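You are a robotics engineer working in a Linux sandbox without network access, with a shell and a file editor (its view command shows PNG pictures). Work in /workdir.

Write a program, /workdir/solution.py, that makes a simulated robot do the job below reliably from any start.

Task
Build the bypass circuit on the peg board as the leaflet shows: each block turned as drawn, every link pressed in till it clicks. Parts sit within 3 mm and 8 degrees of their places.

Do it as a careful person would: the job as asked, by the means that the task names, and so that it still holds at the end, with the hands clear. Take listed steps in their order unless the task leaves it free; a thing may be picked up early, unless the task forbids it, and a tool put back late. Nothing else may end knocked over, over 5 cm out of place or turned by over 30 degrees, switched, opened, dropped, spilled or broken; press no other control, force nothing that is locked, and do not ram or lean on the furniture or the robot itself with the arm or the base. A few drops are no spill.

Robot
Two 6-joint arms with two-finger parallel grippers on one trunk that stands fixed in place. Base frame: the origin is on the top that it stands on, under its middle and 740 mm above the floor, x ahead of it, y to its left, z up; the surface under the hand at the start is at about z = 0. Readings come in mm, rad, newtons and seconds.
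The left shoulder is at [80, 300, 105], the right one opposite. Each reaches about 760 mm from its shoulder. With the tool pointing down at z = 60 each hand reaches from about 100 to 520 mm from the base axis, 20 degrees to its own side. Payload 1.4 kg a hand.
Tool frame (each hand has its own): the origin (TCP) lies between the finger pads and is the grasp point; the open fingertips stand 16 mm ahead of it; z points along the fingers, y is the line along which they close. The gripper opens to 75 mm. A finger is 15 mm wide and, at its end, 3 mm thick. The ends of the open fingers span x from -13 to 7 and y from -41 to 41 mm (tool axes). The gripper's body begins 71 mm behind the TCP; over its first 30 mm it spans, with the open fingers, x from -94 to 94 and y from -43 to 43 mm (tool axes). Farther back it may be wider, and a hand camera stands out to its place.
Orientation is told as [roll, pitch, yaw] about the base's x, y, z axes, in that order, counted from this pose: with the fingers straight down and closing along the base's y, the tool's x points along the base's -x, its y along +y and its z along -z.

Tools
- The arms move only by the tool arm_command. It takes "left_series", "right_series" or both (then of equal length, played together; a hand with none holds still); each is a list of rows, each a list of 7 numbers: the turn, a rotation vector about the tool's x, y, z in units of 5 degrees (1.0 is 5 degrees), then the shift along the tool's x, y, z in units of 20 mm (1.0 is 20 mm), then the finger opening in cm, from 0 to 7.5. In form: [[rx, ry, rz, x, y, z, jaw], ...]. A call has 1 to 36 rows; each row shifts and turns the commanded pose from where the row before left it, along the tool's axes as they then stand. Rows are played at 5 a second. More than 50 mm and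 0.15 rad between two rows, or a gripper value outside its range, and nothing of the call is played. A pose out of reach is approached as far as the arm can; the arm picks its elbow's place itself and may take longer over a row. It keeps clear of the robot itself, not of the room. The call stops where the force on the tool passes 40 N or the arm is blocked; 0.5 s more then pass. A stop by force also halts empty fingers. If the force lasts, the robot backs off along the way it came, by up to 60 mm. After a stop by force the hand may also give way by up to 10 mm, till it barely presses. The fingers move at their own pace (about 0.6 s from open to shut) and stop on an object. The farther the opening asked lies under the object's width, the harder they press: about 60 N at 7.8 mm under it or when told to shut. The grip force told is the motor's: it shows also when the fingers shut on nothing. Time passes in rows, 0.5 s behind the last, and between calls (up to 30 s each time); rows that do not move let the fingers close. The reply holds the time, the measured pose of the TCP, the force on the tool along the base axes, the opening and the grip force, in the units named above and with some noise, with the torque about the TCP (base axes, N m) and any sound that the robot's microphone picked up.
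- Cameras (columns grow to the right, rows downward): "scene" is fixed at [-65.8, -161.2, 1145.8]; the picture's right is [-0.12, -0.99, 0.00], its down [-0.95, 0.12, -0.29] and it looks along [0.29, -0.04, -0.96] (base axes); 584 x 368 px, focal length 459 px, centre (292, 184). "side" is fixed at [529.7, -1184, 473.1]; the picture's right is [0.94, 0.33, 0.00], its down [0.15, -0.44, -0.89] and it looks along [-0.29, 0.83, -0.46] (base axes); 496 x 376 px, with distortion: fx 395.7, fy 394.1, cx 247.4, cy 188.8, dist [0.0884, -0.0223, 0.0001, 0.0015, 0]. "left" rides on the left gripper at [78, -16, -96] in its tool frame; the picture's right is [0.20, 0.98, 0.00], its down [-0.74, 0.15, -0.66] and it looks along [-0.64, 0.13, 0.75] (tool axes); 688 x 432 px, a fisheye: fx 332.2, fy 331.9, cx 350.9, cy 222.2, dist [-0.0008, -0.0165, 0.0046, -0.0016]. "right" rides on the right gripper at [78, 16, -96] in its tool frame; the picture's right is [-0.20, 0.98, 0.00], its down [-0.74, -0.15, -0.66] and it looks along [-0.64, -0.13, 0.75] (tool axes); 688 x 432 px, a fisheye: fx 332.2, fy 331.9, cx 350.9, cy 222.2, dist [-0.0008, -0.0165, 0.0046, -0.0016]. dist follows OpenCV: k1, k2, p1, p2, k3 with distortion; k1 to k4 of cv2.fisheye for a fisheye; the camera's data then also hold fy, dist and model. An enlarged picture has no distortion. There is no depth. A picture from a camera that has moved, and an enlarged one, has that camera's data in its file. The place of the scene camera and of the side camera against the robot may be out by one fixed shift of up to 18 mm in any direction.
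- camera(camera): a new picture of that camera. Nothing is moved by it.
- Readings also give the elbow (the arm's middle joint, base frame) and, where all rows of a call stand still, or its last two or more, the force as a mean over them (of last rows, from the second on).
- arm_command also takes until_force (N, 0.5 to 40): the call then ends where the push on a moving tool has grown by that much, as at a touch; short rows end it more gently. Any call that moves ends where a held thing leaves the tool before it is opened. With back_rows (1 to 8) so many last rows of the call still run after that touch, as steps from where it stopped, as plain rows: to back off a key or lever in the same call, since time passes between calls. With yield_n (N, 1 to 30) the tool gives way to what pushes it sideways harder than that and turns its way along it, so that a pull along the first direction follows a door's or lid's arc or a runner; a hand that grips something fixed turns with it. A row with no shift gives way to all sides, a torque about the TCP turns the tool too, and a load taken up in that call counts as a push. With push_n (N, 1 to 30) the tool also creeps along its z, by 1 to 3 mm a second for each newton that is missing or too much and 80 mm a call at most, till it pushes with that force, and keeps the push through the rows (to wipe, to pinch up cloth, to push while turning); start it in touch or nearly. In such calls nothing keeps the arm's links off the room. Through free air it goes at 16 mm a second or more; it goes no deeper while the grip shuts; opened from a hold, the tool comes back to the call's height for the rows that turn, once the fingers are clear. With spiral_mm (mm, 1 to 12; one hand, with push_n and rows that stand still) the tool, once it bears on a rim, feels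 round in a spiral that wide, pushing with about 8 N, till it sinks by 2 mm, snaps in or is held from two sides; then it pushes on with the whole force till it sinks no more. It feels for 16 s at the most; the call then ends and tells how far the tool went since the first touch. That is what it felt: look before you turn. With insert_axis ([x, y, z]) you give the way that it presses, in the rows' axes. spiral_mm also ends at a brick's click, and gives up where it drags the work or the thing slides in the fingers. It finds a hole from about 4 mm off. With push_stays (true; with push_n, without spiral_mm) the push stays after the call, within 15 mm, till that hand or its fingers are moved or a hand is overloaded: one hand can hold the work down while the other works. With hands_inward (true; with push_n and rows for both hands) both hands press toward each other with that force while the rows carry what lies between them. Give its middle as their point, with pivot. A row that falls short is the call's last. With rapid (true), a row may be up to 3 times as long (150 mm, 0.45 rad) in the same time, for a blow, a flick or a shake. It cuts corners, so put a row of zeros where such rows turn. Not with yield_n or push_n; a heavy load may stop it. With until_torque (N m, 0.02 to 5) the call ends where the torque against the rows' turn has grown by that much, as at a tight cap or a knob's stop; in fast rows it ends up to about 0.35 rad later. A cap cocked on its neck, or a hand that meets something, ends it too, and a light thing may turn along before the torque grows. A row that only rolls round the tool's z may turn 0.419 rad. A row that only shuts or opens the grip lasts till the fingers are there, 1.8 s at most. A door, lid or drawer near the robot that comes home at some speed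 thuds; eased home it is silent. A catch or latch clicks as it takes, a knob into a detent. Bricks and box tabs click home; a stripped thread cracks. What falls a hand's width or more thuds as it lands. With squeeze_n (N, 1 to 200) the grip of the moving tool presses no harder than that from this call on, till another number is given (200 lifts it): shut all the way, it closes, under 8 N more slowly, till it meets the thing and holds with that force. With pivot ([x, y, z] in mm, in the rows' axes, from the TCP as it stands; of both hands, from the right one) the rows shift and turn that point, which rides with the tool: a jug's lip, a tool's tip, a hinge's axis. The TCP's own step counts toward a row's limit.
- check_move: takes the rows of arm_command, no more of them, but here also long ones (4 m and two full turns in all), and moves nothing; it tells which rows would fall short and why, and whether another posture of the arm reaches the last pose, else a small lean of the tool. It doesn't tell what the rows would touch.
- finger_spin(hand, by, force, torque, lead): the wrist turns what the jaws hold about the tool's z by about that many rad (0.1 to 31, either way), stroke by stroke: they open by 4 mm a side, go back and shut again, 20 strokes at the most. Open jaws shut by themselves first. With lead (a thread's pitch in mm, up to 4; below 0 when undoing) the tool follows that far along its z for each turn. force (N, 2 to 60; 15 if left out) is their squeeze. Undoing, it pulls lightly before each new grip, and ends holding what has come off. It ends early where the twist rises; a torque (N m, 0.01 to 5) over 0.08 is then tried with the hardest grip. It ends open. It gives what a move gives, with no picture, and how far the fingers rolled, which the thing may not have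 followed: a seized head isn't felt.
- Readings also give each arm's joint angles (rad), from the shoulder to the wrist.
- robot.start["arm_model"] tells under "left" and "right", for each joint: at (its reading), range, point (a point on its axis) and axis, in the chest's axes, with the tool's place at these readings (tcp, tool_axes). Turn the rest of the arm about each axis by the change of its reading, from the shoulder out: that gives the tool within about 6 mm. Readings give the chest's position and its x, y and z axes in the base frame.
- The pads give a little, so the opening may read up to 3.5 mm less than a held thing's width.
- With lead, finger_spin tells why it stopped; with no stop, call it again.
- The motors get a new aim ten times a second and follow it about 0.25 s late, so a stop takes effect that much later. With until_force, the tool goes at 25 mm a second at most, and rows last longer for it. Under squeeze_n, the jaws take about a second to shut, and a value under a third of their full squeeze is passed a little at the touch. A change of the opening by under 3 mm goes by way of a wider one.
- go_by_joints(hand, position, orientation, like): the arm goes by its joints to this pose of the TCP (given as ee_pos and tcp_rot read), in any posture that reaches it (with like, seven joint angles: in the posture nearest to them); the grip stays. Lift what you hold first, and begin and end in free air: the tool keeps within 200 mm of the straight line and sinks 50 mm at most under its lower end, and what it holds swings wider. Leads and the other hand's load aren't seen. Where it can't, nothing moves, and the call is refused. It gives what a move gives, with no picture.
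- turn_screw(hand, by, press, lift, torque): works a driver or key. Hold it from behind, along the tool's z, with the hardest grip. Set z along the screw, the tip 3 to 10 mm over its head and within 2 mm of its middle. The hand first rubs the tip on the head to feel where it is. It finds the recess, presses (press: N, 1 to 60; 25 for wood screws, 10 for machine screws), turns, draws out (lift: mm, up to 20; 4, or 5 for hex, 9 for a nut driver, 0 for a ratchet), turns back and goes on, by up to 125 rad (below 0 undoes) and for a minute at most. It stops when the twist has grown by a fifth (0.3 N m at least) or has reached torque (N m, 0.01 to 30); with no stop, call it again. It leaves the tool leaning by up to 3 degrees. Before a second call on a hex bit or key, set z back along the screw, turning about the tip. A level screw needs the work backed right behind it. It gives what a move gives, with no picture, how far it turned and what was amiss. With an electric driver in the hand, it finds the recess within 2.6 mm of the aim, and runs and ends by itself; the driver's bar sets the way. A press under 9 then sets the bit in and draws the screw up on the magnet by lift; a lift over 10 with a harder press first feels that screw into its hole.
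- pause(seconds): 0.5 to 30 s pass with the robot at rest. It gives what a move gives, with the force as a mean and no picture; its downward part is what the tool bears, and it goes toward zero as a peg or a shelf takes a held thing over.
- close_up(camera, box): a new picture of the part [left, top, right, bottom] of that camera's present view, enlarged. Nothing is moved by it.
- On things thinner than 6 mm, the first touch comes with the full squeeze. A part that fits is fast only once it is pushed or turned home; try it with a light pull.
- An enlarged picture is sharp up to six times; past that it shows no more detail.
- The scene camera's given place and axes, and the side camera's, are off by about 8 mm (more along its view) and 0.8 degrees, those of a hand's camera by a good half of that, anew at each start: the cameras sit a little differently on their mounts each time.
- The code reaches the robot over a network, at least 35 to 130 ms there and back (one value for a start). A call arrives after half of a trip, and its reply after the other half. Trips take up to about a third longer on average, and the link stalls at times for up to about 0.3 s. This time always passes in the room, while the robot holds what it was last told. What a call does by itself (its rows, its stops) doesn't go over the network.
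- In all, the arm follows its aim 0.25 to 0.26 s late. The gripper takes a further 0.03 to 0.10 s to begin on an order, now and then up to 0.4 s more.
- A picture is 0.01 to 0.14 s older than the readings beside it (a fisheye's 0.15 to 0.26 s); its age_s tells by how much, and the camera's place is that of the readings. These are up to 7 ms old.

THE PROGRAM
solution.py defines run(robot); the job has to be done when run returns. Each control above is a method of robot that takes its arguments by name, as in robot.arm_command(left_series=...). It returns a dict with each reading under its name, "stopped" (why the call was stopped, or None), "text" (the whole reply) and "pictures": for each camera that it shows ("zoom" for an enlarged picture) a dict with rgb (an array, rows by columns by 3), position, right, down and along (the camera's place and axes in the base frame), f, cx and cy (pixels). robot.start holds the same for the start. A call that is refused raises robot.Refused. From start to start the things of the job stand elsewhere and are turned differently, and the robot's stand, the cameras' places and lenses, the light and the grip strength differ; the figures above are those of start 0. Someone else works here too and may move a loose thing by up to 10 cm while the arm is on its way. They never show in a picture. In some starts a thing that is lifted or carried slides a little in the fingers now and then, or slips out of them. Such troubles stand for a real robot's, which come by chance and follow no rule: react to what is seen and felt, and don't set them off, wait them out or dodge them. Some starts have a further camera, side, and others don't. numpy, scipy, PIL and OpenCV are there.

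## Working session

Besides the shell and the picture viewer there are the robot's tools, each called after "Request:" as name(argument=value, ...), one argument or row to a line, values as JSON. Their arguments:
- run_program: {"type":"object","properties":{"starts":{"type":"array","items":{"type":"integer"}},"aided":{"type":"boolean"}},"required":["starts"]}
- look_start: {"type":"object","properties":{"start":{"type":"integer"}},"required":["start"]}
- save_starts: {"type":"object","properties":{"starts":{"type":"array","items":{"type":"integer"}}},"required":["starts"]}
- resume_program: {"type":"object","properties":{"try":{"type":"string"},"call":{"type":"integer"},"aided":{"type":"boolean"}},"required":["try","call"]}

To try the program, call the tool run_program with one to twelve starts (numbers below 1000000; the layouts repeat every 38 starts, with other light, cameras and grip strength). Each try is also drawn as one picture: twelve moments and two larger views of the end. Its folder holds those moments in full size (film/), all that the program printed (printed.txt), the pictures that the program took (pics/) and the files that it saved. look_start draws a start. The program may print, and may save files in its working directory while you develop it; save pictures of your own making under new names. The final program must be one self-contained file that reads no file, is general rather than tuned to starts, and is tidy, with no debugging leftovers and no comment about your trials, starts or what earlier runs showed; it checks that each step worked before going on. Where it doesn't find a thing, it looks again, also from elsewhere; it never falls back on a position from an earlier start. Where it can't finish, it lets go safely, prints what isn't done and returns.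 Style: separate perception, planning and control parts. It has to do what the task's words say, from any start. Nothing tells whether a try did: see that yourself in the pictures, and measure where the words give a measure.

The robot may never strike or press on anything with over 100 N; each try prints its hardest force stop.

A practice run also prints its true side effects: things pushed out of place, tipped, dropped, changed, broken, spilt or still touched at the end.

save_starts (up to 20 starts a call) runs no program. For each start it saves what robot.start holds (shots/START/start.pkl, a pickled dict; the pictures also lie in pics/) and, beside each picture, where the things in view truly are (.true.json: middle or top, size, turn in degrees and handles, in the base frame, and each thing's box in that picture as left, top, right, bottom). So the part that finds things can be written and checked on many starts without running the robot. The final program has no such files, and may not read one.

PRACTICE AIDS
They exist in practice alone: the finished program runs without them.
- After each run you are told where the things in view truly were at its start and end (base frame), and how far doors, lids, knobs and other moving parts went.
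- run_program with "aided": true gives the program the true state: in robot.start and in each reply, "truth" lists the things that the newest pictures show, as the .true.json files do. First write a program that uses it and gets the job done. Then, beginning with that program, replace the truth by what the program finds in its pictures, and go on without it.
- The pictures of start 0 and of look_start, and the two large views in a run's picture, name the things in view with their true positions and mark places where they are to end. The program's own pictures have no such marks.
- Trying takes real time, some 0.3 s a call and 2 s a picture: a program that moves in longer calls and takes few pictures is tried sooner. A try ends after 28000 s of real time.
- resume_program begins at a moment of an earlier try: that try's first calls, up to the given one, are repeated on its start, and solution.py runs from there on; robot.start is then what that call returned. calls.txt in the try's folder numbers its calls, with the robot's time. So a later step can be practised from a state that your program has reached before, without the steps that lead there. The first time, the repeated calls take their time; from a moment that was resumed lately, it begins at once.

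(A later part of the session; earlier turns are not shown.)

```bash
cd /workdir; cat src/00_head.py src/10_shapes.py src/12_parts.py
```

```text
"""Build the bypass circuit on the peg board.

Lengths are in mm and angles in rad.  Poses are 4 x 4 matrices.
"""
import collections
import functools
import itertools
import math
from dataclasses import dataclass, field, replace

import cv2
import numpy as np
from scipy.spatial import ConvexHull
from scipy.spatial.transform import Rotation


# ======================================================================
# Geometry
# ======================================================================

DEG = np.pi / 180


def turn(vector):
    return Rotation.from_rotvec(vector).as_matrix()


def turn_vector(matrix):
    return Rotation.from_matrix(matrix).as_rotvec()


def rot_x(angle):
    c, s = np.cos(angle), np.sin(angle)
    return np.array([[1, 0, 0], [0, c, -s], [0, s, c]])


def rot_y(angle):
    c, s = np.cos(angle), np.sin(angle)
    return np.array([[c, 0, s], [0, 1, 0], [-s, 0, c]])


def rot_z(angle):
    c, s = np.cos(angle), np.sin(angle)
    return np.array([[c, -s, 0], [s, c, 0], [0, 0, 1]])


def pose(rotation=np.eye(3), position=(0, 0, 0)):
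    result = np.eye(4)
    result[:3, :3] = rotation
    result[:3, 3] = position
    return result


def shift(x, y, z):
    return pose(position=(x, y, z))


def flat_pose(x, y, yaw, z=0.0):
    return pose(rot_z(yaw), (x, y, z))


def lifted(frame, height):
    return shift(0, 0, height) @ frame


def backed(tool, distance):
    return tool @ shift(0, 0, -distance)


def inverse(frame):
    return pose(frame[:3, :3].T, -frame[:3, :3].T @ frame[:3, 3])


def apply(frame, points):
    return np.asarray(points) @ frame[:3, :3].T + frame[:3, 3]


def twist_pose(twist):
    """The pose of a twist: a rotation vector followed by a shift."""
    return pose(turn(twist[:3]), twist[3:])


def pose_twist(frame):
    return np.concatenate([turn_vector(frame[:3, :3]), frame[:3, 3]])


def pose_gap(a, b):
    """The distance and the angle between two poses."""
    twist = pose_twist(inverse(a) @ b)
    return np.linalg.norm(twist[3:]), np.linalg.norm(twist[:3])


def poses_between(start, end, distance, angle):
    """Poses along a straight line, without its start, no farther apart than the distance and the angle."""
    swing, way = turn_vector(start[:3, :3].T @ end[:3, :3]), end[:3, 3] - start[:3, 3]
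    count = int(max(np.linalg.norm(way) / distance, np.linalg.norm(swing) / angle)) + 1
    return [pose(start[:3, :3] @ turn(swing * share), start[:3, 3] + way * share)
            for share in np.arange(1, count + 1) / count]


def adjoint(frame):
    """The matrix that takes a twist from this frame into the one that it stands in."""
    rotation = frame[:3, :3]
    return np.block([[rotation, np.zeros((3, 3))], [np.cross(frame[:3, 3], rotation.T).T, rotation]])


def turn_onto(a, b):
    """The least turn that takes one unit vector onto another."""
    return turn(unit(np.cross(a, b)) * np.arccos(np.clip(a @ b, -1, 1)))


def yaw_of(frame):
    return np.arctan2(frame[1, 0], frame[0, 0])


def wrap(angle, period=2 * np.pi):
    return (angle + period / 2) % period - period / 2


def unit(vectors):
    return vectors / (np.linalg.norm(vectors, axis=-1, keepdims=True) + 1e-12)


def spread(tilt, yaw, sideways, height):
    """Standard deviations of a twist, from degrees and mm."""
    return np.array([tilt * DEG, tilt * DEG, yaw * DEG, sideways, sideways, height])


# ======================================================================
# Shapes
# ======================================================================

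class Solid:
    """A convex body: its bounding planes and points along its edges."""

    def __init__(self, corners, spacing=1.5, creases=True):
        self.corners = corners = np.asarray(corners, float)
        hull = ConvexHull(corners)
        self.planes = np.unique(hull.equations.round(5), axis=0)
        self.centre = (corners.min(0) + corners.max(0)) / 2
        self.radius = np.linalg.norm(corners - self.centre, axis=1).max()
        rows = []
        for face, others in enumerate(hull.neighbors):
            for k, other in enumerate(others):
                normals = hull.equations[[face, other], :3]
                if other < face or normals[0] @ normals[1] > 0.9999:
                    continue
                a, b = corners[np.delete(hull.simplices[face], k)]
                count = max(1, int(np.linalg.norm(b - a) / spacing))
                for s in (np.arange(count) + 0.5) / count:
                    rows.append([a + s * (b - a), unit(b - a), *normals])
        self.points, self.tangents, self.normal_a, self.normal_b = np.transpose(rows, (1, 0, 2))
        self.hull_points = np.vstack([corners, self.points])
        self.sharp = creases & (np.sum(self.normal_a * self.normal_b, 1) < 0.8)

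    def outline(self, eye):
        """Which edge points show from the eye: the silhouette and the sharp creases."""
        sight = eye - self.points
        a = np.sum(sight * self.normal_a, 1) > 0
        b = np.sum(sight * self.normal_b, 1) > 0
        return (a != b) | (a & b & self.sharp)

    def hides(self, points, eye, margin=0.0):
        """Which points this body, grown by the margin, hides from the eye."""
        start = points @ self.planes[:, :3].T + self.planes[:, 3] - margin
        end = self.planes[:, :3] @ eye + self.planes[:, 3] - margin
        crossing = start / (start - end + 1e-12)
        enter = np.where(start > 0, np.where(end > 0, 2.0, crossing), 0.0).max(1)
        leave = np.where((start <= 0) & (end > 0), crossing, 1.0).min(1)
        return enter < leave


def box(low, high, **options):
    return Solid(list(itertools.product(*zip(low, high))), **options)


def standing_box(size, **options):
    return box(np.multiply(size, (-0.5, -0.5, 0)), np.multiply(size, (0.5, 0.5, 1)), **options)


def coarse_box(low, high):
    return box(low, high, spacing=18.0)


def rounded_box(length, width, bottom, top, corner, fillet, **options):
    """A box with rounded upright edges and filleted top and bottom edges."""
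    points = []
    for lift in np.radians([0, 45, 90]):
        inset, rise = fillet * (1 - np.cos(lift)), fillet * (1 - np.sin(lift))
        for angle, sx, sy in itertools.product(np.radians([0, 22.5, 45, 67.5, 90]), (-1, 1), (-1, 1)):
            x = sx * (length / 2 - corner + (corner - inset) * np.cos(angle))
            y = sy * (width / 2 - corner + (corner - inset) * np.sin(angle))
            points += [(x, y, bottom + rise), (x, y, top - rise)]
    return Solid(np.unique(np.round(points, 6), axis=0), **options)


@dataclass(eq=False)
class Body:
    """A solid at a pose, with a margin round it."""
    solid: Solid
    pose: np.ndarray
    margin: float = 0.0


def hidden(points, eye, bodies):
    """Which points the bodies hide from the eye."""
    result = np.zeros(len(points), bool)
    rays = unit(points - eye)
    for body in bodies:
        offset = apply(body.pose, body.solid.centre) - eye
        near = ~result & (offset @ offset - (rays @ offset) ** 2 < (body.solid.radius + 2 * abs(body.margin)) ** 2)
        if near.any():
            into = inverse(body.pose)
            result[near] = body.solid.hides(apply(into, points[near]), apply(into, eye), body.margin)
    return result


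class Shape:
    """A rigid thing as a camera sees it: convex bodies and, on top, a printed pattern."""

    def __init__(self, solids, marks=None, covers=None, one_sided=True):
        self.solids = solids
        self.marks = marks
        self.one_sided = one_sided
        self.covers = solids if covers is None else covers

    def outline(self, eye):
        """Visible edge points, their tangents and their polarity (1: brighter to the left)."""
        points, tangents, signs = [], [], []
        for solid in self.solids:
            shown = solid.outline(eye)
            for other in self.solids:
                if other is not solid and shown.any():
                    shown[shown] = ~other.hides(solid.points[shown], eye, -0.05)
            points.append(solid.points[shown])
            tangents.append(solid.tangents[shown])
            signs.append(np.zeros(shown.sum()))
        if self.marks is not None and (not self.one_sided or unit(eye - self.marks[0].mean(0))[2] > 0.15):
            points.append(self.marks[0])
            tangents.append(self.marks[1])
            signs.append(np.ones(len(self.marks[0])))
        return np.concatenate(points), np.concatenate(tangents), np.concatenate(signs)


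# ======================================================================
# The kit, the leaflet's plan and the gripper
# ======================================================================

BLOCK_WIDTH, BLOCK_HEIGHT, PORT = 40.0, 18.0, 13.0
LINK_WIDTH, LINK_HEIGHT, PIN_LENGTH, PIN_RADIUS = 12.0, 18.0, 7.0, 2.5
BOARD_SIZE = np.array([204.0, 244.0, 12.0])
RACK_SIZE = np.array([216.0, 168.0, 12.0])
LEAFLET_WIDTH, LEAFLET_LENGTH, LEAFLET_LEAN = 424.0, 304.0, 0.5
PEG_WIDTH, PEG_HEIGHT, PEG_CHAMFER = 18.0, 7.0, 1.6
PRINT_SCALE = 10


def block_print(ports, discs=(), strips=(), width=3.6):
    """The bright print on a block's top, as a picture with x to the right and y down."""
    def pixels(points):
        return np.round((np.array(points, float) + BLOCK_WIDTH / 2) * PRINT_SCALE - 0.5).astype(np.int32)

    image = np.zeros((int(BLOCK_WIDTH * PRINT_SCALE),) * 2, np.uint8)
    for a, b, *own_width in strips:
        a, b = np.array(a, float), np.array(b, float)
        across = unit(b - a)[::-1] * [1, -1] * (own_width[0] if own_width else width) / 2
        cv2.fillConvexPoly(image, pixels([a - across, a + across, b + across, b - across]), 255)
    rings = [(port, 5.15, 255) for port in ports] + [(port, 3.35, 0) for port in ports]
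    for centre, radius, value in [(*disc, 255) for disc in discs] + rings:
        cv2.circle(image, tuple(map(int, pixels(centre))), round(radius * PRINT_SCALE), value, -1)
    return image


def print_outline(image):
    """Points and tangents round the print, with the bright side to their left."""
    points, tangents = [], []
    for contour in cv2.findContours(image, cv2.RETR_LIST, cv2.CHAIN_APPROX_NONE)[0]:
        line = (contour[::-1, 0] + 0.5) / PRINT_SCALE - BLOCK_WIDTH / 2
        points.append(line[::PRINT_SCALE])
        tangents.append(unit(np.roll(line, -5, 0) - np.roll(line, 5, 0))[::PRINT_SCALE])
    return (np.insert(np.concatenate(points), 2, BLOCK_HEIGHT, 1), np.insert(np.concatenate(tangents), 2, 0, 1))


@dataclass(eq=False)
class Kind:
    """A kind of part.  Its frame stands on the table under the upright part's middle."""
    name: str
    shape: Shape
    colour: tuple             # against the table, as logarithms: red over green, blue over green, brightness
    size: np.ndarray
    period: float             # the turn about z after which it looks the same
    is_link: bool

    def __post_init__(self):
        self.bounds = standing_box(self.size, spacing=6.0)
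        self.berth = standing_box(self.size + (26, 26, 10), spacing=10.0)   # the room that seating it takes

    @property
    def centre(self):
        """The middle of its body."""
        return np.array([0, 0, (self.size[2] + self.is_link * PIN_LENGTH) / 2])


def block_kind(name, colour, period, image):
    body = rounded_box(BLOCK_WIDTH, BLOCK_WIDTH, 0, BLOCK_HEIGHT, 0.6, 0.5, creases=False)
    size = np.array([BLOCK_WIDTH, BLOCK_WIDTH, BLOCK_HEIGHT])
    return Kind(name, Shape([body], print_outline(image), [standing_box(size)]), colour, size, period, False)


def link_kind(name, colour, pitch):
    span = pitch - 2 * PORT
    size = np.array([span + LINK_WIDTH, LINK_WIDTH, LINK_HEIGHT])
    body = rounded_box(size[0], LINK_WIDTH, PIN_LENGTH, LINK_HEIGHT, 3.5, 1.1, spacing=1.0)
    pin = [(radius * np.cos(angle), radius * np.sin(angle), z) for angle in np.arange(10) * np.pi / 5
           for radius, z in ((1.1, 0), (PIN_RADIUS, 1.6), (PIN_RADIUS, PIN_LENGTH))]
    pins = [Solid(np.add(pin, (x, 0, 0)), spacing=1.0, creases=False) for x in (-span / 2, span / 2)]
    cover = box([-size[0] / 2, -LINK_WIDTH / 2, PIN_LENGTH], [size[0] / 2, LINK_WIDTH / 2, size[2]])
    return Kind(name, Shape([body, *pins], covers=[cover]), colour, size, np.pi, True)


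EAST, NORTH, WEST, SOUTH, MIDDLE = (PORT, 0), (0, PORT), (-PORT, 0), (0, -PORT), (0, 0)
WELL_PRINT = block_print([EAST], [((-7.2, 0), 9.2)], [(MIDDLE, EAST)])
COIL_STRIPS = [(WEST, (-3.9, 0)), ((-5, 0), (-5, 15.4)), ((-5, 14.3), (0, 14.3)), ((0, 15.4), (0, -15.4)),
               ((0, -14.3), (5, -14.3)), ((5, -15.4), (5, 0)), ((3.9, 0), EAST)]

INLET = block_kind("inlet block", (-0.47, 0.65, -0.6), 2 * np.pi, WELL_PRINT)
OUTLET = block_kind("outlet block", (0.38, 0.72, -0.48), 2 * np.pi, WELL_PRINT)
TEE = block_kind("tee block", (0.24, -1.25, -0.42), 2 * np.pi,
                 block_print([EAST, NORTH, SOUTH], strips=[(MIDDLE, EAST), (NORTH, SOUTH)]))
ELBOW = block_kind("elbow block", (0.68, -0.78, -0.52), 2 * np.pi,
                   block_print([EAST, NORTH], strips=[(MIDDLE, EAST), (MIDDLE, NORTH)]))
COIL = block_kind("coil block", (-0.72, -0.45, -0.73), np.pi, block_print([EAST, WEST], strips=COIL_STRIPS, width=2.2))
SENSOR = block_kind("sensor block", (0.04, 0.07, -1.18), np.pi,
                    block_print([EAST, WEST], strips=[(WEST, EAST), ((0, -14.4), (0, 14.4), 10.4)]))
WHITE_LINK = link_kind("short link", (0.055, 0.03, 0.2), 60)
RED_LINK = link_kind("long link", (1.3, 0.05, -0.9), 72)
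KINDS = [INLET, OUTLET, TEE, ELBOW, COIL, SENSOR, WHITE_LINK, RED_LINK]


@dataclass(eq=False)
class Slot:
    """Where the leaflet puts a part.  The board's x points away from the robot, its y to the left."""
    step: int
    kind: Kind
    x: float
    y: float
    degrees: float

    @property
    def pose(self):
        height = BOARD_SIZE[2] + self.kind.is_link * (BLOCK_HEIGHT - PIN_LENGTH)
        return flat_pose(self.x, self.y, self.degrees * DEG, height)

    def __str__(self):
        return f"{self.kind.name} at ({self.x}, {self.y}) on the board"


SLOTS = [
    Slot(2, INLET, 0, 90, -90), Slot(2, TEE, 0, 30, 90), Slot(2, OUTLET, 0, -30, -90), Slot(2, TEE, 0, -90, 90),
    Slot(3, ELBOW, 72, 30, 180), Slot(3, COIL, 72, -30, 90), Slot(3, ELBOW, 72, -90, 90),
    Slot(3, ELBOW, -72, 30, -90), Slot(3, SENSOR, -72, -30, 90), Slot(3, ELBOW, -72, -90, 0),
    *[Slot(4, RED_LINK, x, y, 0) for x in (36, -36) for y in (30, -90)],
    *[Slot(4, WHITE_LINK, x, y, 90) for x, y in ((0, 60), (0, -60), (72, 0), (72, -60), (-72, 0), (-72, -60))],
]

PLATE = Shape([rounded_box(BOARD_SIZE[0], BOARD_SIZE[1], 0, BOARD_SIZE[2], 2.0, 1.5, spacing=3.0, creases=False)],
              covers=[standing_box(BOARD_SIZE, spacing=6.0)])
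PEG = Shape([Solid([(sx * half, sy * half, z) for sx in (-1, 1) for sy in (-1, 1) for half, z in (
    (PEG_WIDTH / 2, 0), (PEG_WIDTH / 2, PEG_HEIGHT - PEG_CHAMFER), (PEG_WIDTH / 2 - PEG_CHAMFER, PEG_HEIGHT))])])
RACK = Shape([standing_box(RACK_SIZE, spacing=3.0)])
TAB = standing_box((26, 24, 6))
LEAFLET_TOP = LEAFLET_LENGTH * np.array([np.sin(LEAFLET_LEAN), 0, np.cos(LEAFLET_LEAN)])
LEAFLET = Shape([Solid([(x + depth, y, z) for x, _, z in (np.zeros(3), LEAFLET_TOP) for depth in (0, 1)
                        for y in (-LEAFLET_WIDTH / 2, LEAFLET_WIDTH / 2)], spacing=6.0, creases=False)])
LEAFLET_STAND = Solid([(x, y, z) for x, _, z in (np.zeros(3), LEAFLET_TOP, (LEAFLET_TOP[0] + 30, 0, 0))
                       for y in (-LEAFLET_WIDTH / 2, LEAFLET_WIDTH / 2)], spacing=20.0)
MAST = [Body(solid, np.eye(4), 3.0) for solid in (
    Solid([(55 * np.cos(a), 55 * np.sin(a), z) for a in np.arange(12) * np.pi / 6 for z in (0, 45)], spacing=18.0),
    coarse_box((-38, -38, 0), (38, 38, 100)),
    Solid([(x + dx, dy, z) for x, z in ((0, 90), (-210, 580)) for dx in (-24, 24) for dy in (-22, 22)], spacing=18.0))]
ARM_PLATES = [Body(coarse_box((-38, -102, 0), (38, 102, 4)), shift(60, 300 * side, 0)) for side in (-1, 1)]

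# A finger in the tool's frame, with y counted outward from half the opening.
FINGER_SECTIONS = [  # z, least x, most x, least y, most y
    (16, -7, 6, -0.2, 2.8), (-11, -30, 6.2, 0.9, 7.6), (-46, -66, 6.2, 2.2, 22.5), (-62, -66, 6.2, 2.2, 26)]
FINGER_EDGES = np.array([
    [(5.73, -0.24, 15.61), (6.0, 2.69, 16.37)], [(6.0, 2.69, 16.37), (6.05, 7.58, -11.0)],
    [(6.05, 7.58, -11.0), (6.21, 22.12, -46.15)], [(-50.33, 2.15, -34.0), (-6.88, -0.32, 14.52)]])
FINGER_PIECES = {side: [Solid([(x, side * y, z) for z, *limits in pair for x in limits[:2] for y in limits[2:]])
                        for pair in zip(FINGER_SECTIONS, FINGER_SECTIONS[1:])] for side in (-1, 1)}
PALM = box((-96, -66, -101), (8, 66, -52))
FINGERTIP, PAD_MIDDLE = 16.0, -1.0


def finger_silhouette(opening):
    """The outline that the open fingers show to their camera."""
    points, tangents = [], []
    for side, (a, b) in itertools.product((-1, 1), FINGER_EDGES):
        for share in np.linspace(0.1, 0.9, 2 + int(np.linalg.norm(b - a) / 2)):
            points.append((a + share * (b - a) + [0, opening / 2, 0]) * [1, side, 1])
            tangents.append(unit(b - a) * [side, 1, side])
    return Shape([], (np.array(points), np.array(tangents)), one_sided=False)


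def gripper_blockers(tool, opening, margin=1.0):
    """The gripper as it hides things from a camera."""
    return [Body(PALM, tool, margin)] + [Body(piece, tool @ shift(0, side * opening / 2, 0), margin)
                                         for side, pieces in FINGER_PIECES.items() for piece in pieces]
```

```bash
cd /workdir; cat src/20_vision.py src/22_detect.py
```

```text
# ======================================================================
# Perception: pictures and the fitting of shapes to their edges
# ======================================================================

class Picture:
    """A camera picture with its lens model."""

    def __init__(self, data):
        self.rgb = data["rgb"]
        self.height, self.width = self.rgb.shape[:2]
        self.focal = np.array([data["f"], data.get("fy", data["f"])])
        self.centre = np.array([data["cx"], data["cy"]]) - 0.5
        self.fisheye = data["dist"] if data.get("model") == "fisheye" else None
        u, _, vt = np.linalg.svd(np.stack([data["right"], data["down"], data["along"]], 1))
        self.told = pose(u @ vt, data["position"])
        self.smooth = cv2.GaussianBlur(self.rgb.astype(np.float32), (0, 0), 0.7)
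        self.edge_maps = functools.cache(self._edge_maps)

    def project(self, points):
        """Pixels of points given in the camera's frame."""
        if self.fisheye is None:
            return points[..., :2] / np.maximum(points[..., 2:], 1e-3) * self.focal + self.centre
        radius = np.linalg.norm(points[..., :2], axis=-1, keepdims=True) + 1e-9
        angle = np.minimum(np.arctan2(radius, points[..., 2:]), 1.5)
        bent = angle * np.polyval([*self.fisheye[::-1], 1.0], angle * angle)
        return points[..., :2] * bent / radius * self.focal + self.centre

    def contains(self, pixels, border=3):
        inside = np.all((pixels > border) & (pixels < [self.width - 1 - border, self.height - 1 - border]), -1)
        if self.fisheye is not None:
            inside &= np.linalg.norm((pixels - self.centre) / self.focal, axis=-1) < 1.0
        return inside

    def sample(self, pixels):
        grid = pixels.astype(np.float32)
        return cv2.remap(self.smooth, grid[..., 0], grid[..., 1], cv2.INTER_LINEAR, borderMode=cv2.BORDER_REPLICATE)

    def edge_offsets(self, pixels, normals, signs, reach, keep=4):
        """The strongest edges across each pixel: offsets along the normal, and strengths."""
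        steps = np.arange(-reach - 2, reach + 3)
        line = pixels[:, None] + steps[:, None] * normals[:, None]
        along = normals[:, None, ::-1] * [1, -1]
        profile = sum(self.sample(line + s * along) for s in (-1.5, 0, 1.5)) / 3
        slope = (profile[:, 2:] - profile[:, :-2]) / 2
        bright = slope.mean(-1)
        tint = np.linalg.norm(slope - bright[..., None], axis=-1)
        strength = np.where(signs[:, None] == 0, np.hypot(bright, 1.5 * tint), np.maximum(bright * signs[:, None], 0))
        left, middle, right = strength[:, :-2], strength[:, 1:-1], strength[:, 2:]
        peaks = np.where((middle > left) & (middle >= right), middle, 0)
        offsets = steps[2:-2] + 0.5 * (left - right) / np.minimum(left - 2 * middle + right, -1e-6)
        best = np.argsort(-peaks, 1)[:, :keep]
        return np.take_along_axis(offsets, best, 1), np.take_along_axis(peaks, best, 1)

    def _edge_maps(self, blur):
        """Edge evidence for eight directions of the normal, spread over `blur` pixels."""
        gx, gy = (cv2.Sobel(self.smooth, cv2.CV_32F, *order, scale=1 / 8) for order in ((1, 0), (0, 1)))
        xx, xy, yy = (cv2.transform(a * b, np.ones((1, 3))) for a, b in ((gx, gx), (gx, gy), (gy, gy)))
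        slopes = [np.sqrt(np.abs(math.cos(a) ** 2 * xx + math.sin(2 * a) * xy + math.sin(a) ** 2 * yy))
                  for a in np.arange(8) * np.pi / 8]
        maps = []
        for index, across in enumerate(slopes):
            evidence = np.clip(cv2.GaussianBlur(across - 1.5 * slopes[index - 4], (0, 0), 1.0) / 5, 0, 1)
            evidence = cv2.dilate(evidence, np.ones((2 * int(blur / 2) + 1,) * 2, np.uint8))
            maps.append(cv2.GaussianBlur(evidence, (0, 0), blur / 2))
        return np.array(maps)


def stitched(whole, tiles, scale):
    """One sharp picture, `scale` times the size of the whole one, from enlarged tiles of it."""
    rgb = cv2.resize(whole["rgb"], None, fx=scale, fy=scale, interpolation=cv2.INTER_CUBIC)
    lens = {key: whole[key] * scale for key in ("f", "cx", "cy")}
    for tile in tiles:
        zoom = lens["f"] / tile["f"]
        warp = np.array([[zoom, 0, lens["cx"] - 0.5 - zoom * (tile["cx"] - 0.5)],
                         [0, zoom, lens["cy"] - 0.5 - zoom * (tile["cy"] - 0.5)]])
        covered = cv2.warpAffine(np.ones(tile["rgb"].shape[:2], np.uint8), warp, rgb.shape[1::-1], flags=cv2.INTER_NEAREST)
        rgb[covered > 0] = cv2.warpAffine(tile["rgb"], warp, rgb.shape[1::-1], flags=cv2.INTER_CUBIC,
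                                          borderMode=cv2.BORDER_REPLICATE)[covered > 0]
    return Picture({**whole, **lens, "fy": lens["f"], "rgb": rgb})


@dataclass
class Fit:
    pose: np.ndarray          # of the fitted group, in the frame of the view
    information: np.ndarray   # 6 x 6, on a twist in the group's own frame
    support: float            # share of the visible outline that lies on an edge
    firmness: float           # the same share for the edges of the worst supported direction
    count: int                # number of visible outline points
    score: float              # outline points on an edge less those off one, less the strain on the prior

    @property
    def covariance(self):
        return np.linalg.inv(self.information + np.diag(spread(30, 30, 100, 100) ** -2))


def visible_outline(members, blockers, group, camera):
    """Outline of the members (shape, pose in the group) in the group's frame.

    The blocking bodies stand in the same frame as the group and the camera.
    """
    eye = apply(inverse(group), camera[:3, 3])
    found = []
    for index, (shape, frame) in enumerate(members):
        points, tangents, signs = shape.outline(apply(inverse(frame), eye))
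        found.append((apply(frame, points), tangents @ frame[:3, :3].T, signs, np.full(len(signs), index)))
    points, tangents, signs, owners = map(np.concatenate, zip(*found))
    shown = ~hidden(apply(group, points), camera[:3, 3], blockers)
    for index, (shape, frame) in enumerate(members):
        others = shown & (owners != index)
        shown[others] = ~hidden(points[others], eye, [Body(solid, frame, -0.05) for solid in shape.covers])
    return points[shown], tangents[shown], signs[shown]


def image_normals(picture, seen, points, tangents):
    """Pixels of outline points and the unit normals to the left of their tangents."""
    pixels = picture.project(apply(seen, points))
    along = unit(picture.project(apply(seen, points + 0.05 * tangents)) - pixels)
    return pixels, along[..., ::-1] * [1, -1]


def fit_pose(members, view, guess, deviation, blockers=(), reaches=(3.0, 1.5, 0.8), start=None):
    """Fit a rigid group of shapes to the edges in a view (picture, camera pose).

    The guess with its deviation (of a twist in the group's frame) is the prior.
    Edges are sought within each of the reaches (mm) in turn.
    """
    picture, camera = view
    prior = np.diag(1 / np.square(deviation))
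    group = guess if start is None else start
    for reach in reaches:
        points, tangents, signs = visible_outline(members, blockers, group, camera)
        seen = inverse(camera) @ group
        pixels, normals = image_normals(picture, seen, points, tangents)
        inside = picture.contains(pixels)
        if inside.sum() < 8:
            return Fit(guess, np.zeros((6, 6)), 0.0, 0.0, 0, 0.0)
        points, pixels, normals, signs = points[inside], pixels[inside], normals[inside], signs[inside]
        motion = np.stack([np.sum((picture.project(apply(seen, points + 0.01 * axis)) - pixels) * normals, 1) / 0.01
                           for axis in np.eye(3)], 1)
        rows, scales = np.hstack([np.cross(points, motion), motion]), np.linalg.norm(motion, axis=1)
        window = np.maximum(reach * scales, 2.0)
        offsets, strengths = picture.edge_offsets(pixels, normals, signs, int(np.ceil(window.max())))
        strengths = np.where(np.abs(offsets) <= window[:, None], strengths, 0)
        trust = np.clip((strengths - 1.2) / 5, 0, 1) * np.sqrt(strengths / (strengths.max(1, keepdims=True) + 1e-6))
        noise = np.hypot(0.45, 0.1 * scales)
        away = pose_twist(inverse(guess) @ group)
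        step = np.zeros(6)
        for narrowing in (0.6, 0.45, 0.33, 0.25, 0.2, 0.2):
            width = np.hypot(noise, narrowing * reach * scales)
            errors = offsets - (rows @ step)[:, None]
            weights = trust * np.exp(-0.5 * (errors / width[:, None]) ** 2)
            chosen = np.arange(len(rows)), weights.argmax(1)
            weight = weights[chosen] / (6 * width ** 2)
            information = rows.T @ (rows * weight[:, None])
            step = np.linalg.solve(information + prior, rows.T @ (weight * offsets[chosen]) - prior @ away)
        group = group @ twist_pose(step)
    closeness = (np.exp(-(errors / (2 * width[:, None])) ** 4) * np.clip(strengths - 1.2, 0, 1)).max(1)
    strain = (away + step) @ prior @ (away + step)
    firmness = np.linalg.eigvals(np.linalg.solve(normals.T @ normals + np.eye(2), normals.T * closeness @ normals))
    return Fit(group, information, closeness.mean(), firmness.real.min(), len(rows),
               np.sum(2 * closeness - 1) - 1.5 * strain)


def search_poses(members, view, guess, twists, blur, blockers=(), best=4, most=250):
    """The best distinct poses among the guess moved by each of the twists."""
    picture, camera = view
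    points, tangents, _ = visible_outline(members, blockers, guess, camera)
    seen = inverse(camera) @ guess
    inside = np.flatnonzero(picture.contains(picture.project(apply(seen, points))))
    if len(inside) < 10:
        return [guess]
    picked = inside[np.linspace(0, len(inside) - 1, min(most, len(inside))).astype(int)]
    points, tangents = points[picked], tangents[picked]
    maps = picture.edge_maps(blur)
    scores, probes = [], []
    for chunk in np.array_split(twists, len(twists) // 1000 + 1):
        turns = turn(chunk[:, :3]).transpose(0, 2, 1)
        pixels, normals = image_normals(picture, seen, points @ turns + chunk[:, None, 3:], tangents @ turns)
        bins = np.round(np.arctan2(normals[..., 1], normals[..., 0]) * 8 / np.pi).astype(int) % 8
        cells = np.clip(np.round(pixels), 0, [picture.width - 1, picture.height - 1]).astype(int)
        scores.append(np.where(picture.contains(pixels), maps[bins, cells[..., 1], cells[..., 0]], 0.15).mean(1))
        probes.append(pixels[:, ::max(1, len(points) // 8)])
    scores, probes = np.concatenate(scores), np.concatenate(probes)
    found = []
    for _ in range(best):
        top = scores.argmax()
        found.append(guess @ twist_pose(twists[top]))
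        scores[np.linalg.norm(probes - probes[top], axis=-1).max(1) < 2 * blur] = -1
    return found


def twist_grid(*axes):
    """All twists on a grid; each axis is 0 or (half range, step)."""
    values = [[0.0] if not axis else np.arange(-int(axis[0] / axis[1]), int(axis[0] / axis[1]) + 1) * axis[1]
              for axis in axes]
    return np.stack(np.meshgrid(*values, indexing="ij"), -1).reshape(-1, 6)


def find_pose(members, view, guess, deviation, twists, blur=4, blockers=(), best=2, reaches=(3.0, 1.5, 0.8)):
    """Search among the twists of a guess, fit the most promising ones, and keep the best fit."""
    return max((fit_pose(members, view, guess, deviation, blockers, reaches, start)
                for start in search_poses(members, view, guess, twists, blur, blockers, best)),
               key=lambda fit: fit.score)


# ======================================================================
# Perception: finding loose parts
# ======================================================================

class TopView:
    """A picture laid flat on a level plane, with rows along x and columns along y."""
    CELL = 2.0

    def __init__(self, view, low, high, height, blockers):
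        picture, camera = view
        x, y = np.meshgrid(*(np.arange(a, b, self.CELL) for a, b in zip(low, high)), indexing="ij")
        self.points = np.dstack([x, y, np.full_like(x, height)])
        pixels = [picture.project(apply(inverse(camera), self.points + (dx, dy, 0)))
                  for dx in (-0.5, 0.5) for dy in (-0.5, 0.5)]
        rgb = np.mean([picture.sample(grid) for grid in pixels], 0)
        sight = camera[:3, 3] - self.points
        self.shown = picture.contains(pixels[0]) & (unit(sight)[..., 2] > 0.4)
        self.shown &= np.linalg.norm(sight, axis=-1) < 1.3 * picture.focal[0]
        self.shown[self.shown] = ~hidden(self.points[self.shown], camera[:3, 3], blockers)
        rgb[~self.shown] = self.usual = np.median(rgb[self.shown], 0) if self.shown.any() else np.ones(3)
        self.rgb = rgb

    def share_shown(self, point, radius=40.0):
        near = np.linalg.norm(self.points[..., :2] - point[:2], axis=-1) < radius
        return self.shown[near].sum() * self.CELL ** 2 / (np.pi * radius ** 2)

    def tints(self, background):
        """Colours against a background, in the terms of Kind.colour."""
        logs = np.log((self.rgb + 2) / (background + 2))
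        return np.dstack([logs[..., 0] - logs[..., 1], logs[..., 2] - logs[..., 1], logs.mean(-1)])

    def local_tints(self):
        return self.tints(cv2.medianBlur(self.rgb.round().astype(np.uint8), 45).astype(np.float32))

    def likeness(self, kind):
        """About 1 where the colour is the kind's, and 0 on the background."""
        weights = np.array([1.0, 1.0, 0.35])
        colour, tints = kind.colour * weights, self.local_tints * weights
        share = tints @ colour / (colour @ colour)
        stray = np.linalg.norm(tints - share[..., None] * colour, axis=-1) / (0.12 + 0.2 * np.linalg.norm(colour))
        return (np.clip(1.5 * share - 0.4, 0, 1.3) * np.exp(-stray ** 2) * self.shown).astype(np.float32)

    def patches(self, kind, most):
        """Patches of the kind's colour and size that stand out on both sides and at an end: their middles and yaws."""
        likeness = self.likeness(kind)
        x, y = np.mgrid[-22:23, -22:23] * self.CELL
        yaws = np.arange(0, 180 if kind.is_link else 90, 10) * DEG
        responses = []
        for yaw in yaws:
            along, across = x * np.cos(yaw) + y * np.sin(yaw), y * np.cos(yaw) - x * np.sin(yaw)
            gap = np.maximum(np.abs(along) - kind.size[0] / 2, np.abs(across) - kind.size[1] / 2)
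            rim, end = (gap > 3) & (gap < 10), np.abs(across) < kind.size[1] / 2
            zones = [gap < -1] + [rim & ~end & (across * side > 0) for side in (-1, 1)]
            zones += [rim & end & (along * side > 0) for side in (-1, 1)]
            inside, left, right, front, back = (cv2.filter2D(likeness, -1, zone / zone.sum()) for zone in zones)
            responses.append(inside - np.maximum(np.maximum(left, right), np.minimum(front, back)))
        response, found = np.max(responses, 0), []
        while len(found) < most and response.max() > 0.2:
            cell = np.unravel_index(response.argmax(), response.shape)
            found.append((self.points[cell], yaws[np.argmax([layer[cell] for layer in responses])]))
            response[np.linalg.norm(self.points - self.points[cell], axis=-1) < 0.45 * kind.size[:2].sum()] = 0
        return found


@dataclass(eq=False)
class Part:
    kind: Kind
    pose: np.ndarray
    doubt: float = 0.0        # how far off its place may be
    score: float = 0.0        # of the fit that found it
    attempts: int = 0         # how often it has been gone for
    misses: list = field(default_factory=list)   # poses of the tool at which a grasp failed

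    @property
    def centre(self):
        return apply(self.pose, self.kind.centre)

    @property
    def body(self):
        return Body(self.kind.bounds, self.pose, self.doubt)

    def overlaps(self, other):
        core = self.kind.centre + np.outer(np.linspace(-0.4, 0.4, 9), (self.kind.size[0], 0, 0))
        inside = apply(inverse(other.pose) @ self.pose, core) - other.kind.centre
        return bool(np.any(np.all(np.abs(inside) < other.kind.size / 2 + (0, 2, 0), 1)))


def floor_heights(point, reach, supports):
    """The heights of the surfaces on which something near this point could rest."""
    x, y = np.mgrid[-1:1:7j, -1:1:7j].reshape(2, -1) * reach
    probes = np.stack([point[0] + x, point[1] + y, np.zeros_like(x)], 1)
    heights = np.zeros(len(probes))
    for body in supports:
        top = round(apply(body.pose, body.solid.corners)[:, 2].max())
        heights = np.maximum(heights, top * hidden(probes, np.array([*point[:2], 1e4]), [body]))
    return np.unique(heights)


def attitudes(kind, tipped):
    """The ways a part can rest, as turns of the upright part."""
    if kind.is_link:
        return [rot_x(quarter * np.pi / 2) for quarter in ((1, 2, 3) if tipped else (0,))]
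    quarters = [rot_z(angle) for angle in np.arange(0, kind.period - 0.1, np.pi / 2)]
    if not tipped:
        return quarters
    return [rot_x(np.pi)] + [rot_z(facing * np.pi / 2) @ rot_x(np.pi / 2) @ spin
                             for facing in range(4) for spin in quarters]


def identify(view, kind, point, yaw, tipped, supports, blockers):
    """The best fit of a kind to a patch of its colour, over its attitudes and the heights it could rest at."""
    eye = view[1][:3, 3]
    floors = floor_heights(point, kind.size[0] / 2, supports)
    rests = [(floor, spread(1.5, 10, 10, 1.8)) for floor in floors]
    rests += [((low + high) / 2 - 3, spread(10, 10, 10, 4)) for low, high in zip(floors, floors[1:])]
    twists = twist_grid(0, 0, (10 * DEG, 5 * DEG), (8, 2), (8, 2), 0)
    fits = []
    for rotation, (floor, deviation) in itertools.product(attitudes(kind, tipped), rests):
        resting = pose(rotation, -rotation @ kind.centre)
        height = floor - apply(resting, kind.bounds.corners)[:, 2].min()
        middle = eye + (point - eye) * (eye[2] - height - 0.3 * kind.size[2]) / (eye[2] - point[2])
        fit = find_pose([(kind.shape, resting)], view, flat_pose(*middle[:2], yaw, height), deviation, twists,
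                        blockers=blockers, best=1)
        fit.pose = fit.pose @ resting
        fits.append(fit)
    return max(fits, key=lambda fit: fit.score)


def track(view, part, blockers):
    """Fit a part near the place and in the attitude that it is known to have."""
    place = shift(*part.centre)
    attitude = inverse(place) @ part.pose
    twists = twist_grid(0, 0, (10 * DEG, 5 * DEG), (14, 2), (14, 2), (3, 3))
    fit = find_pose([(part.kind.shape, attitude)], view, place, spread(3, 10, 10, 3), twists, blockers=blockers)
    fit.pose = fit.pose @ attitude
    return fit


def find_parts(view, top, wanted, expected, supports, blockers):
    """The parts in a top view; `wanted` tells how many of each kind there may be, `expected` lists likely ones."""
    fits = [(part.kind, track(view, part, blockers)) for part in expected]
    for kind, count in wanted.items():
        for point, yaw in top.patches(kind, count + 15):
            fit = identify(view, kind, point, yaw, False, supports, blockers)
            if fit.support > 0.4 if kind.is_link else fit.support < 0.7:
                tipped = identify(view, kind, point, yaw, True, supports, blockers)
                if tipped.score > fit.score and (kind.is_link or tipped.support > 0.8):
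                    fit = tipped
            fits.append((kind, fit))
    candidates = [Part(kind, fit.pose, score=fit.score) for kind, fit in fits
                  if fit.support > 0.6 and fit.firmness > 0.35 and fit.score > 55]
    found = []
    for part in sorted(candidates, key=lambda part: -part.score):
        if not any(part.overlaps(other) or other.overlaps(part) for other in found):
            found.append(part)
    return found
```

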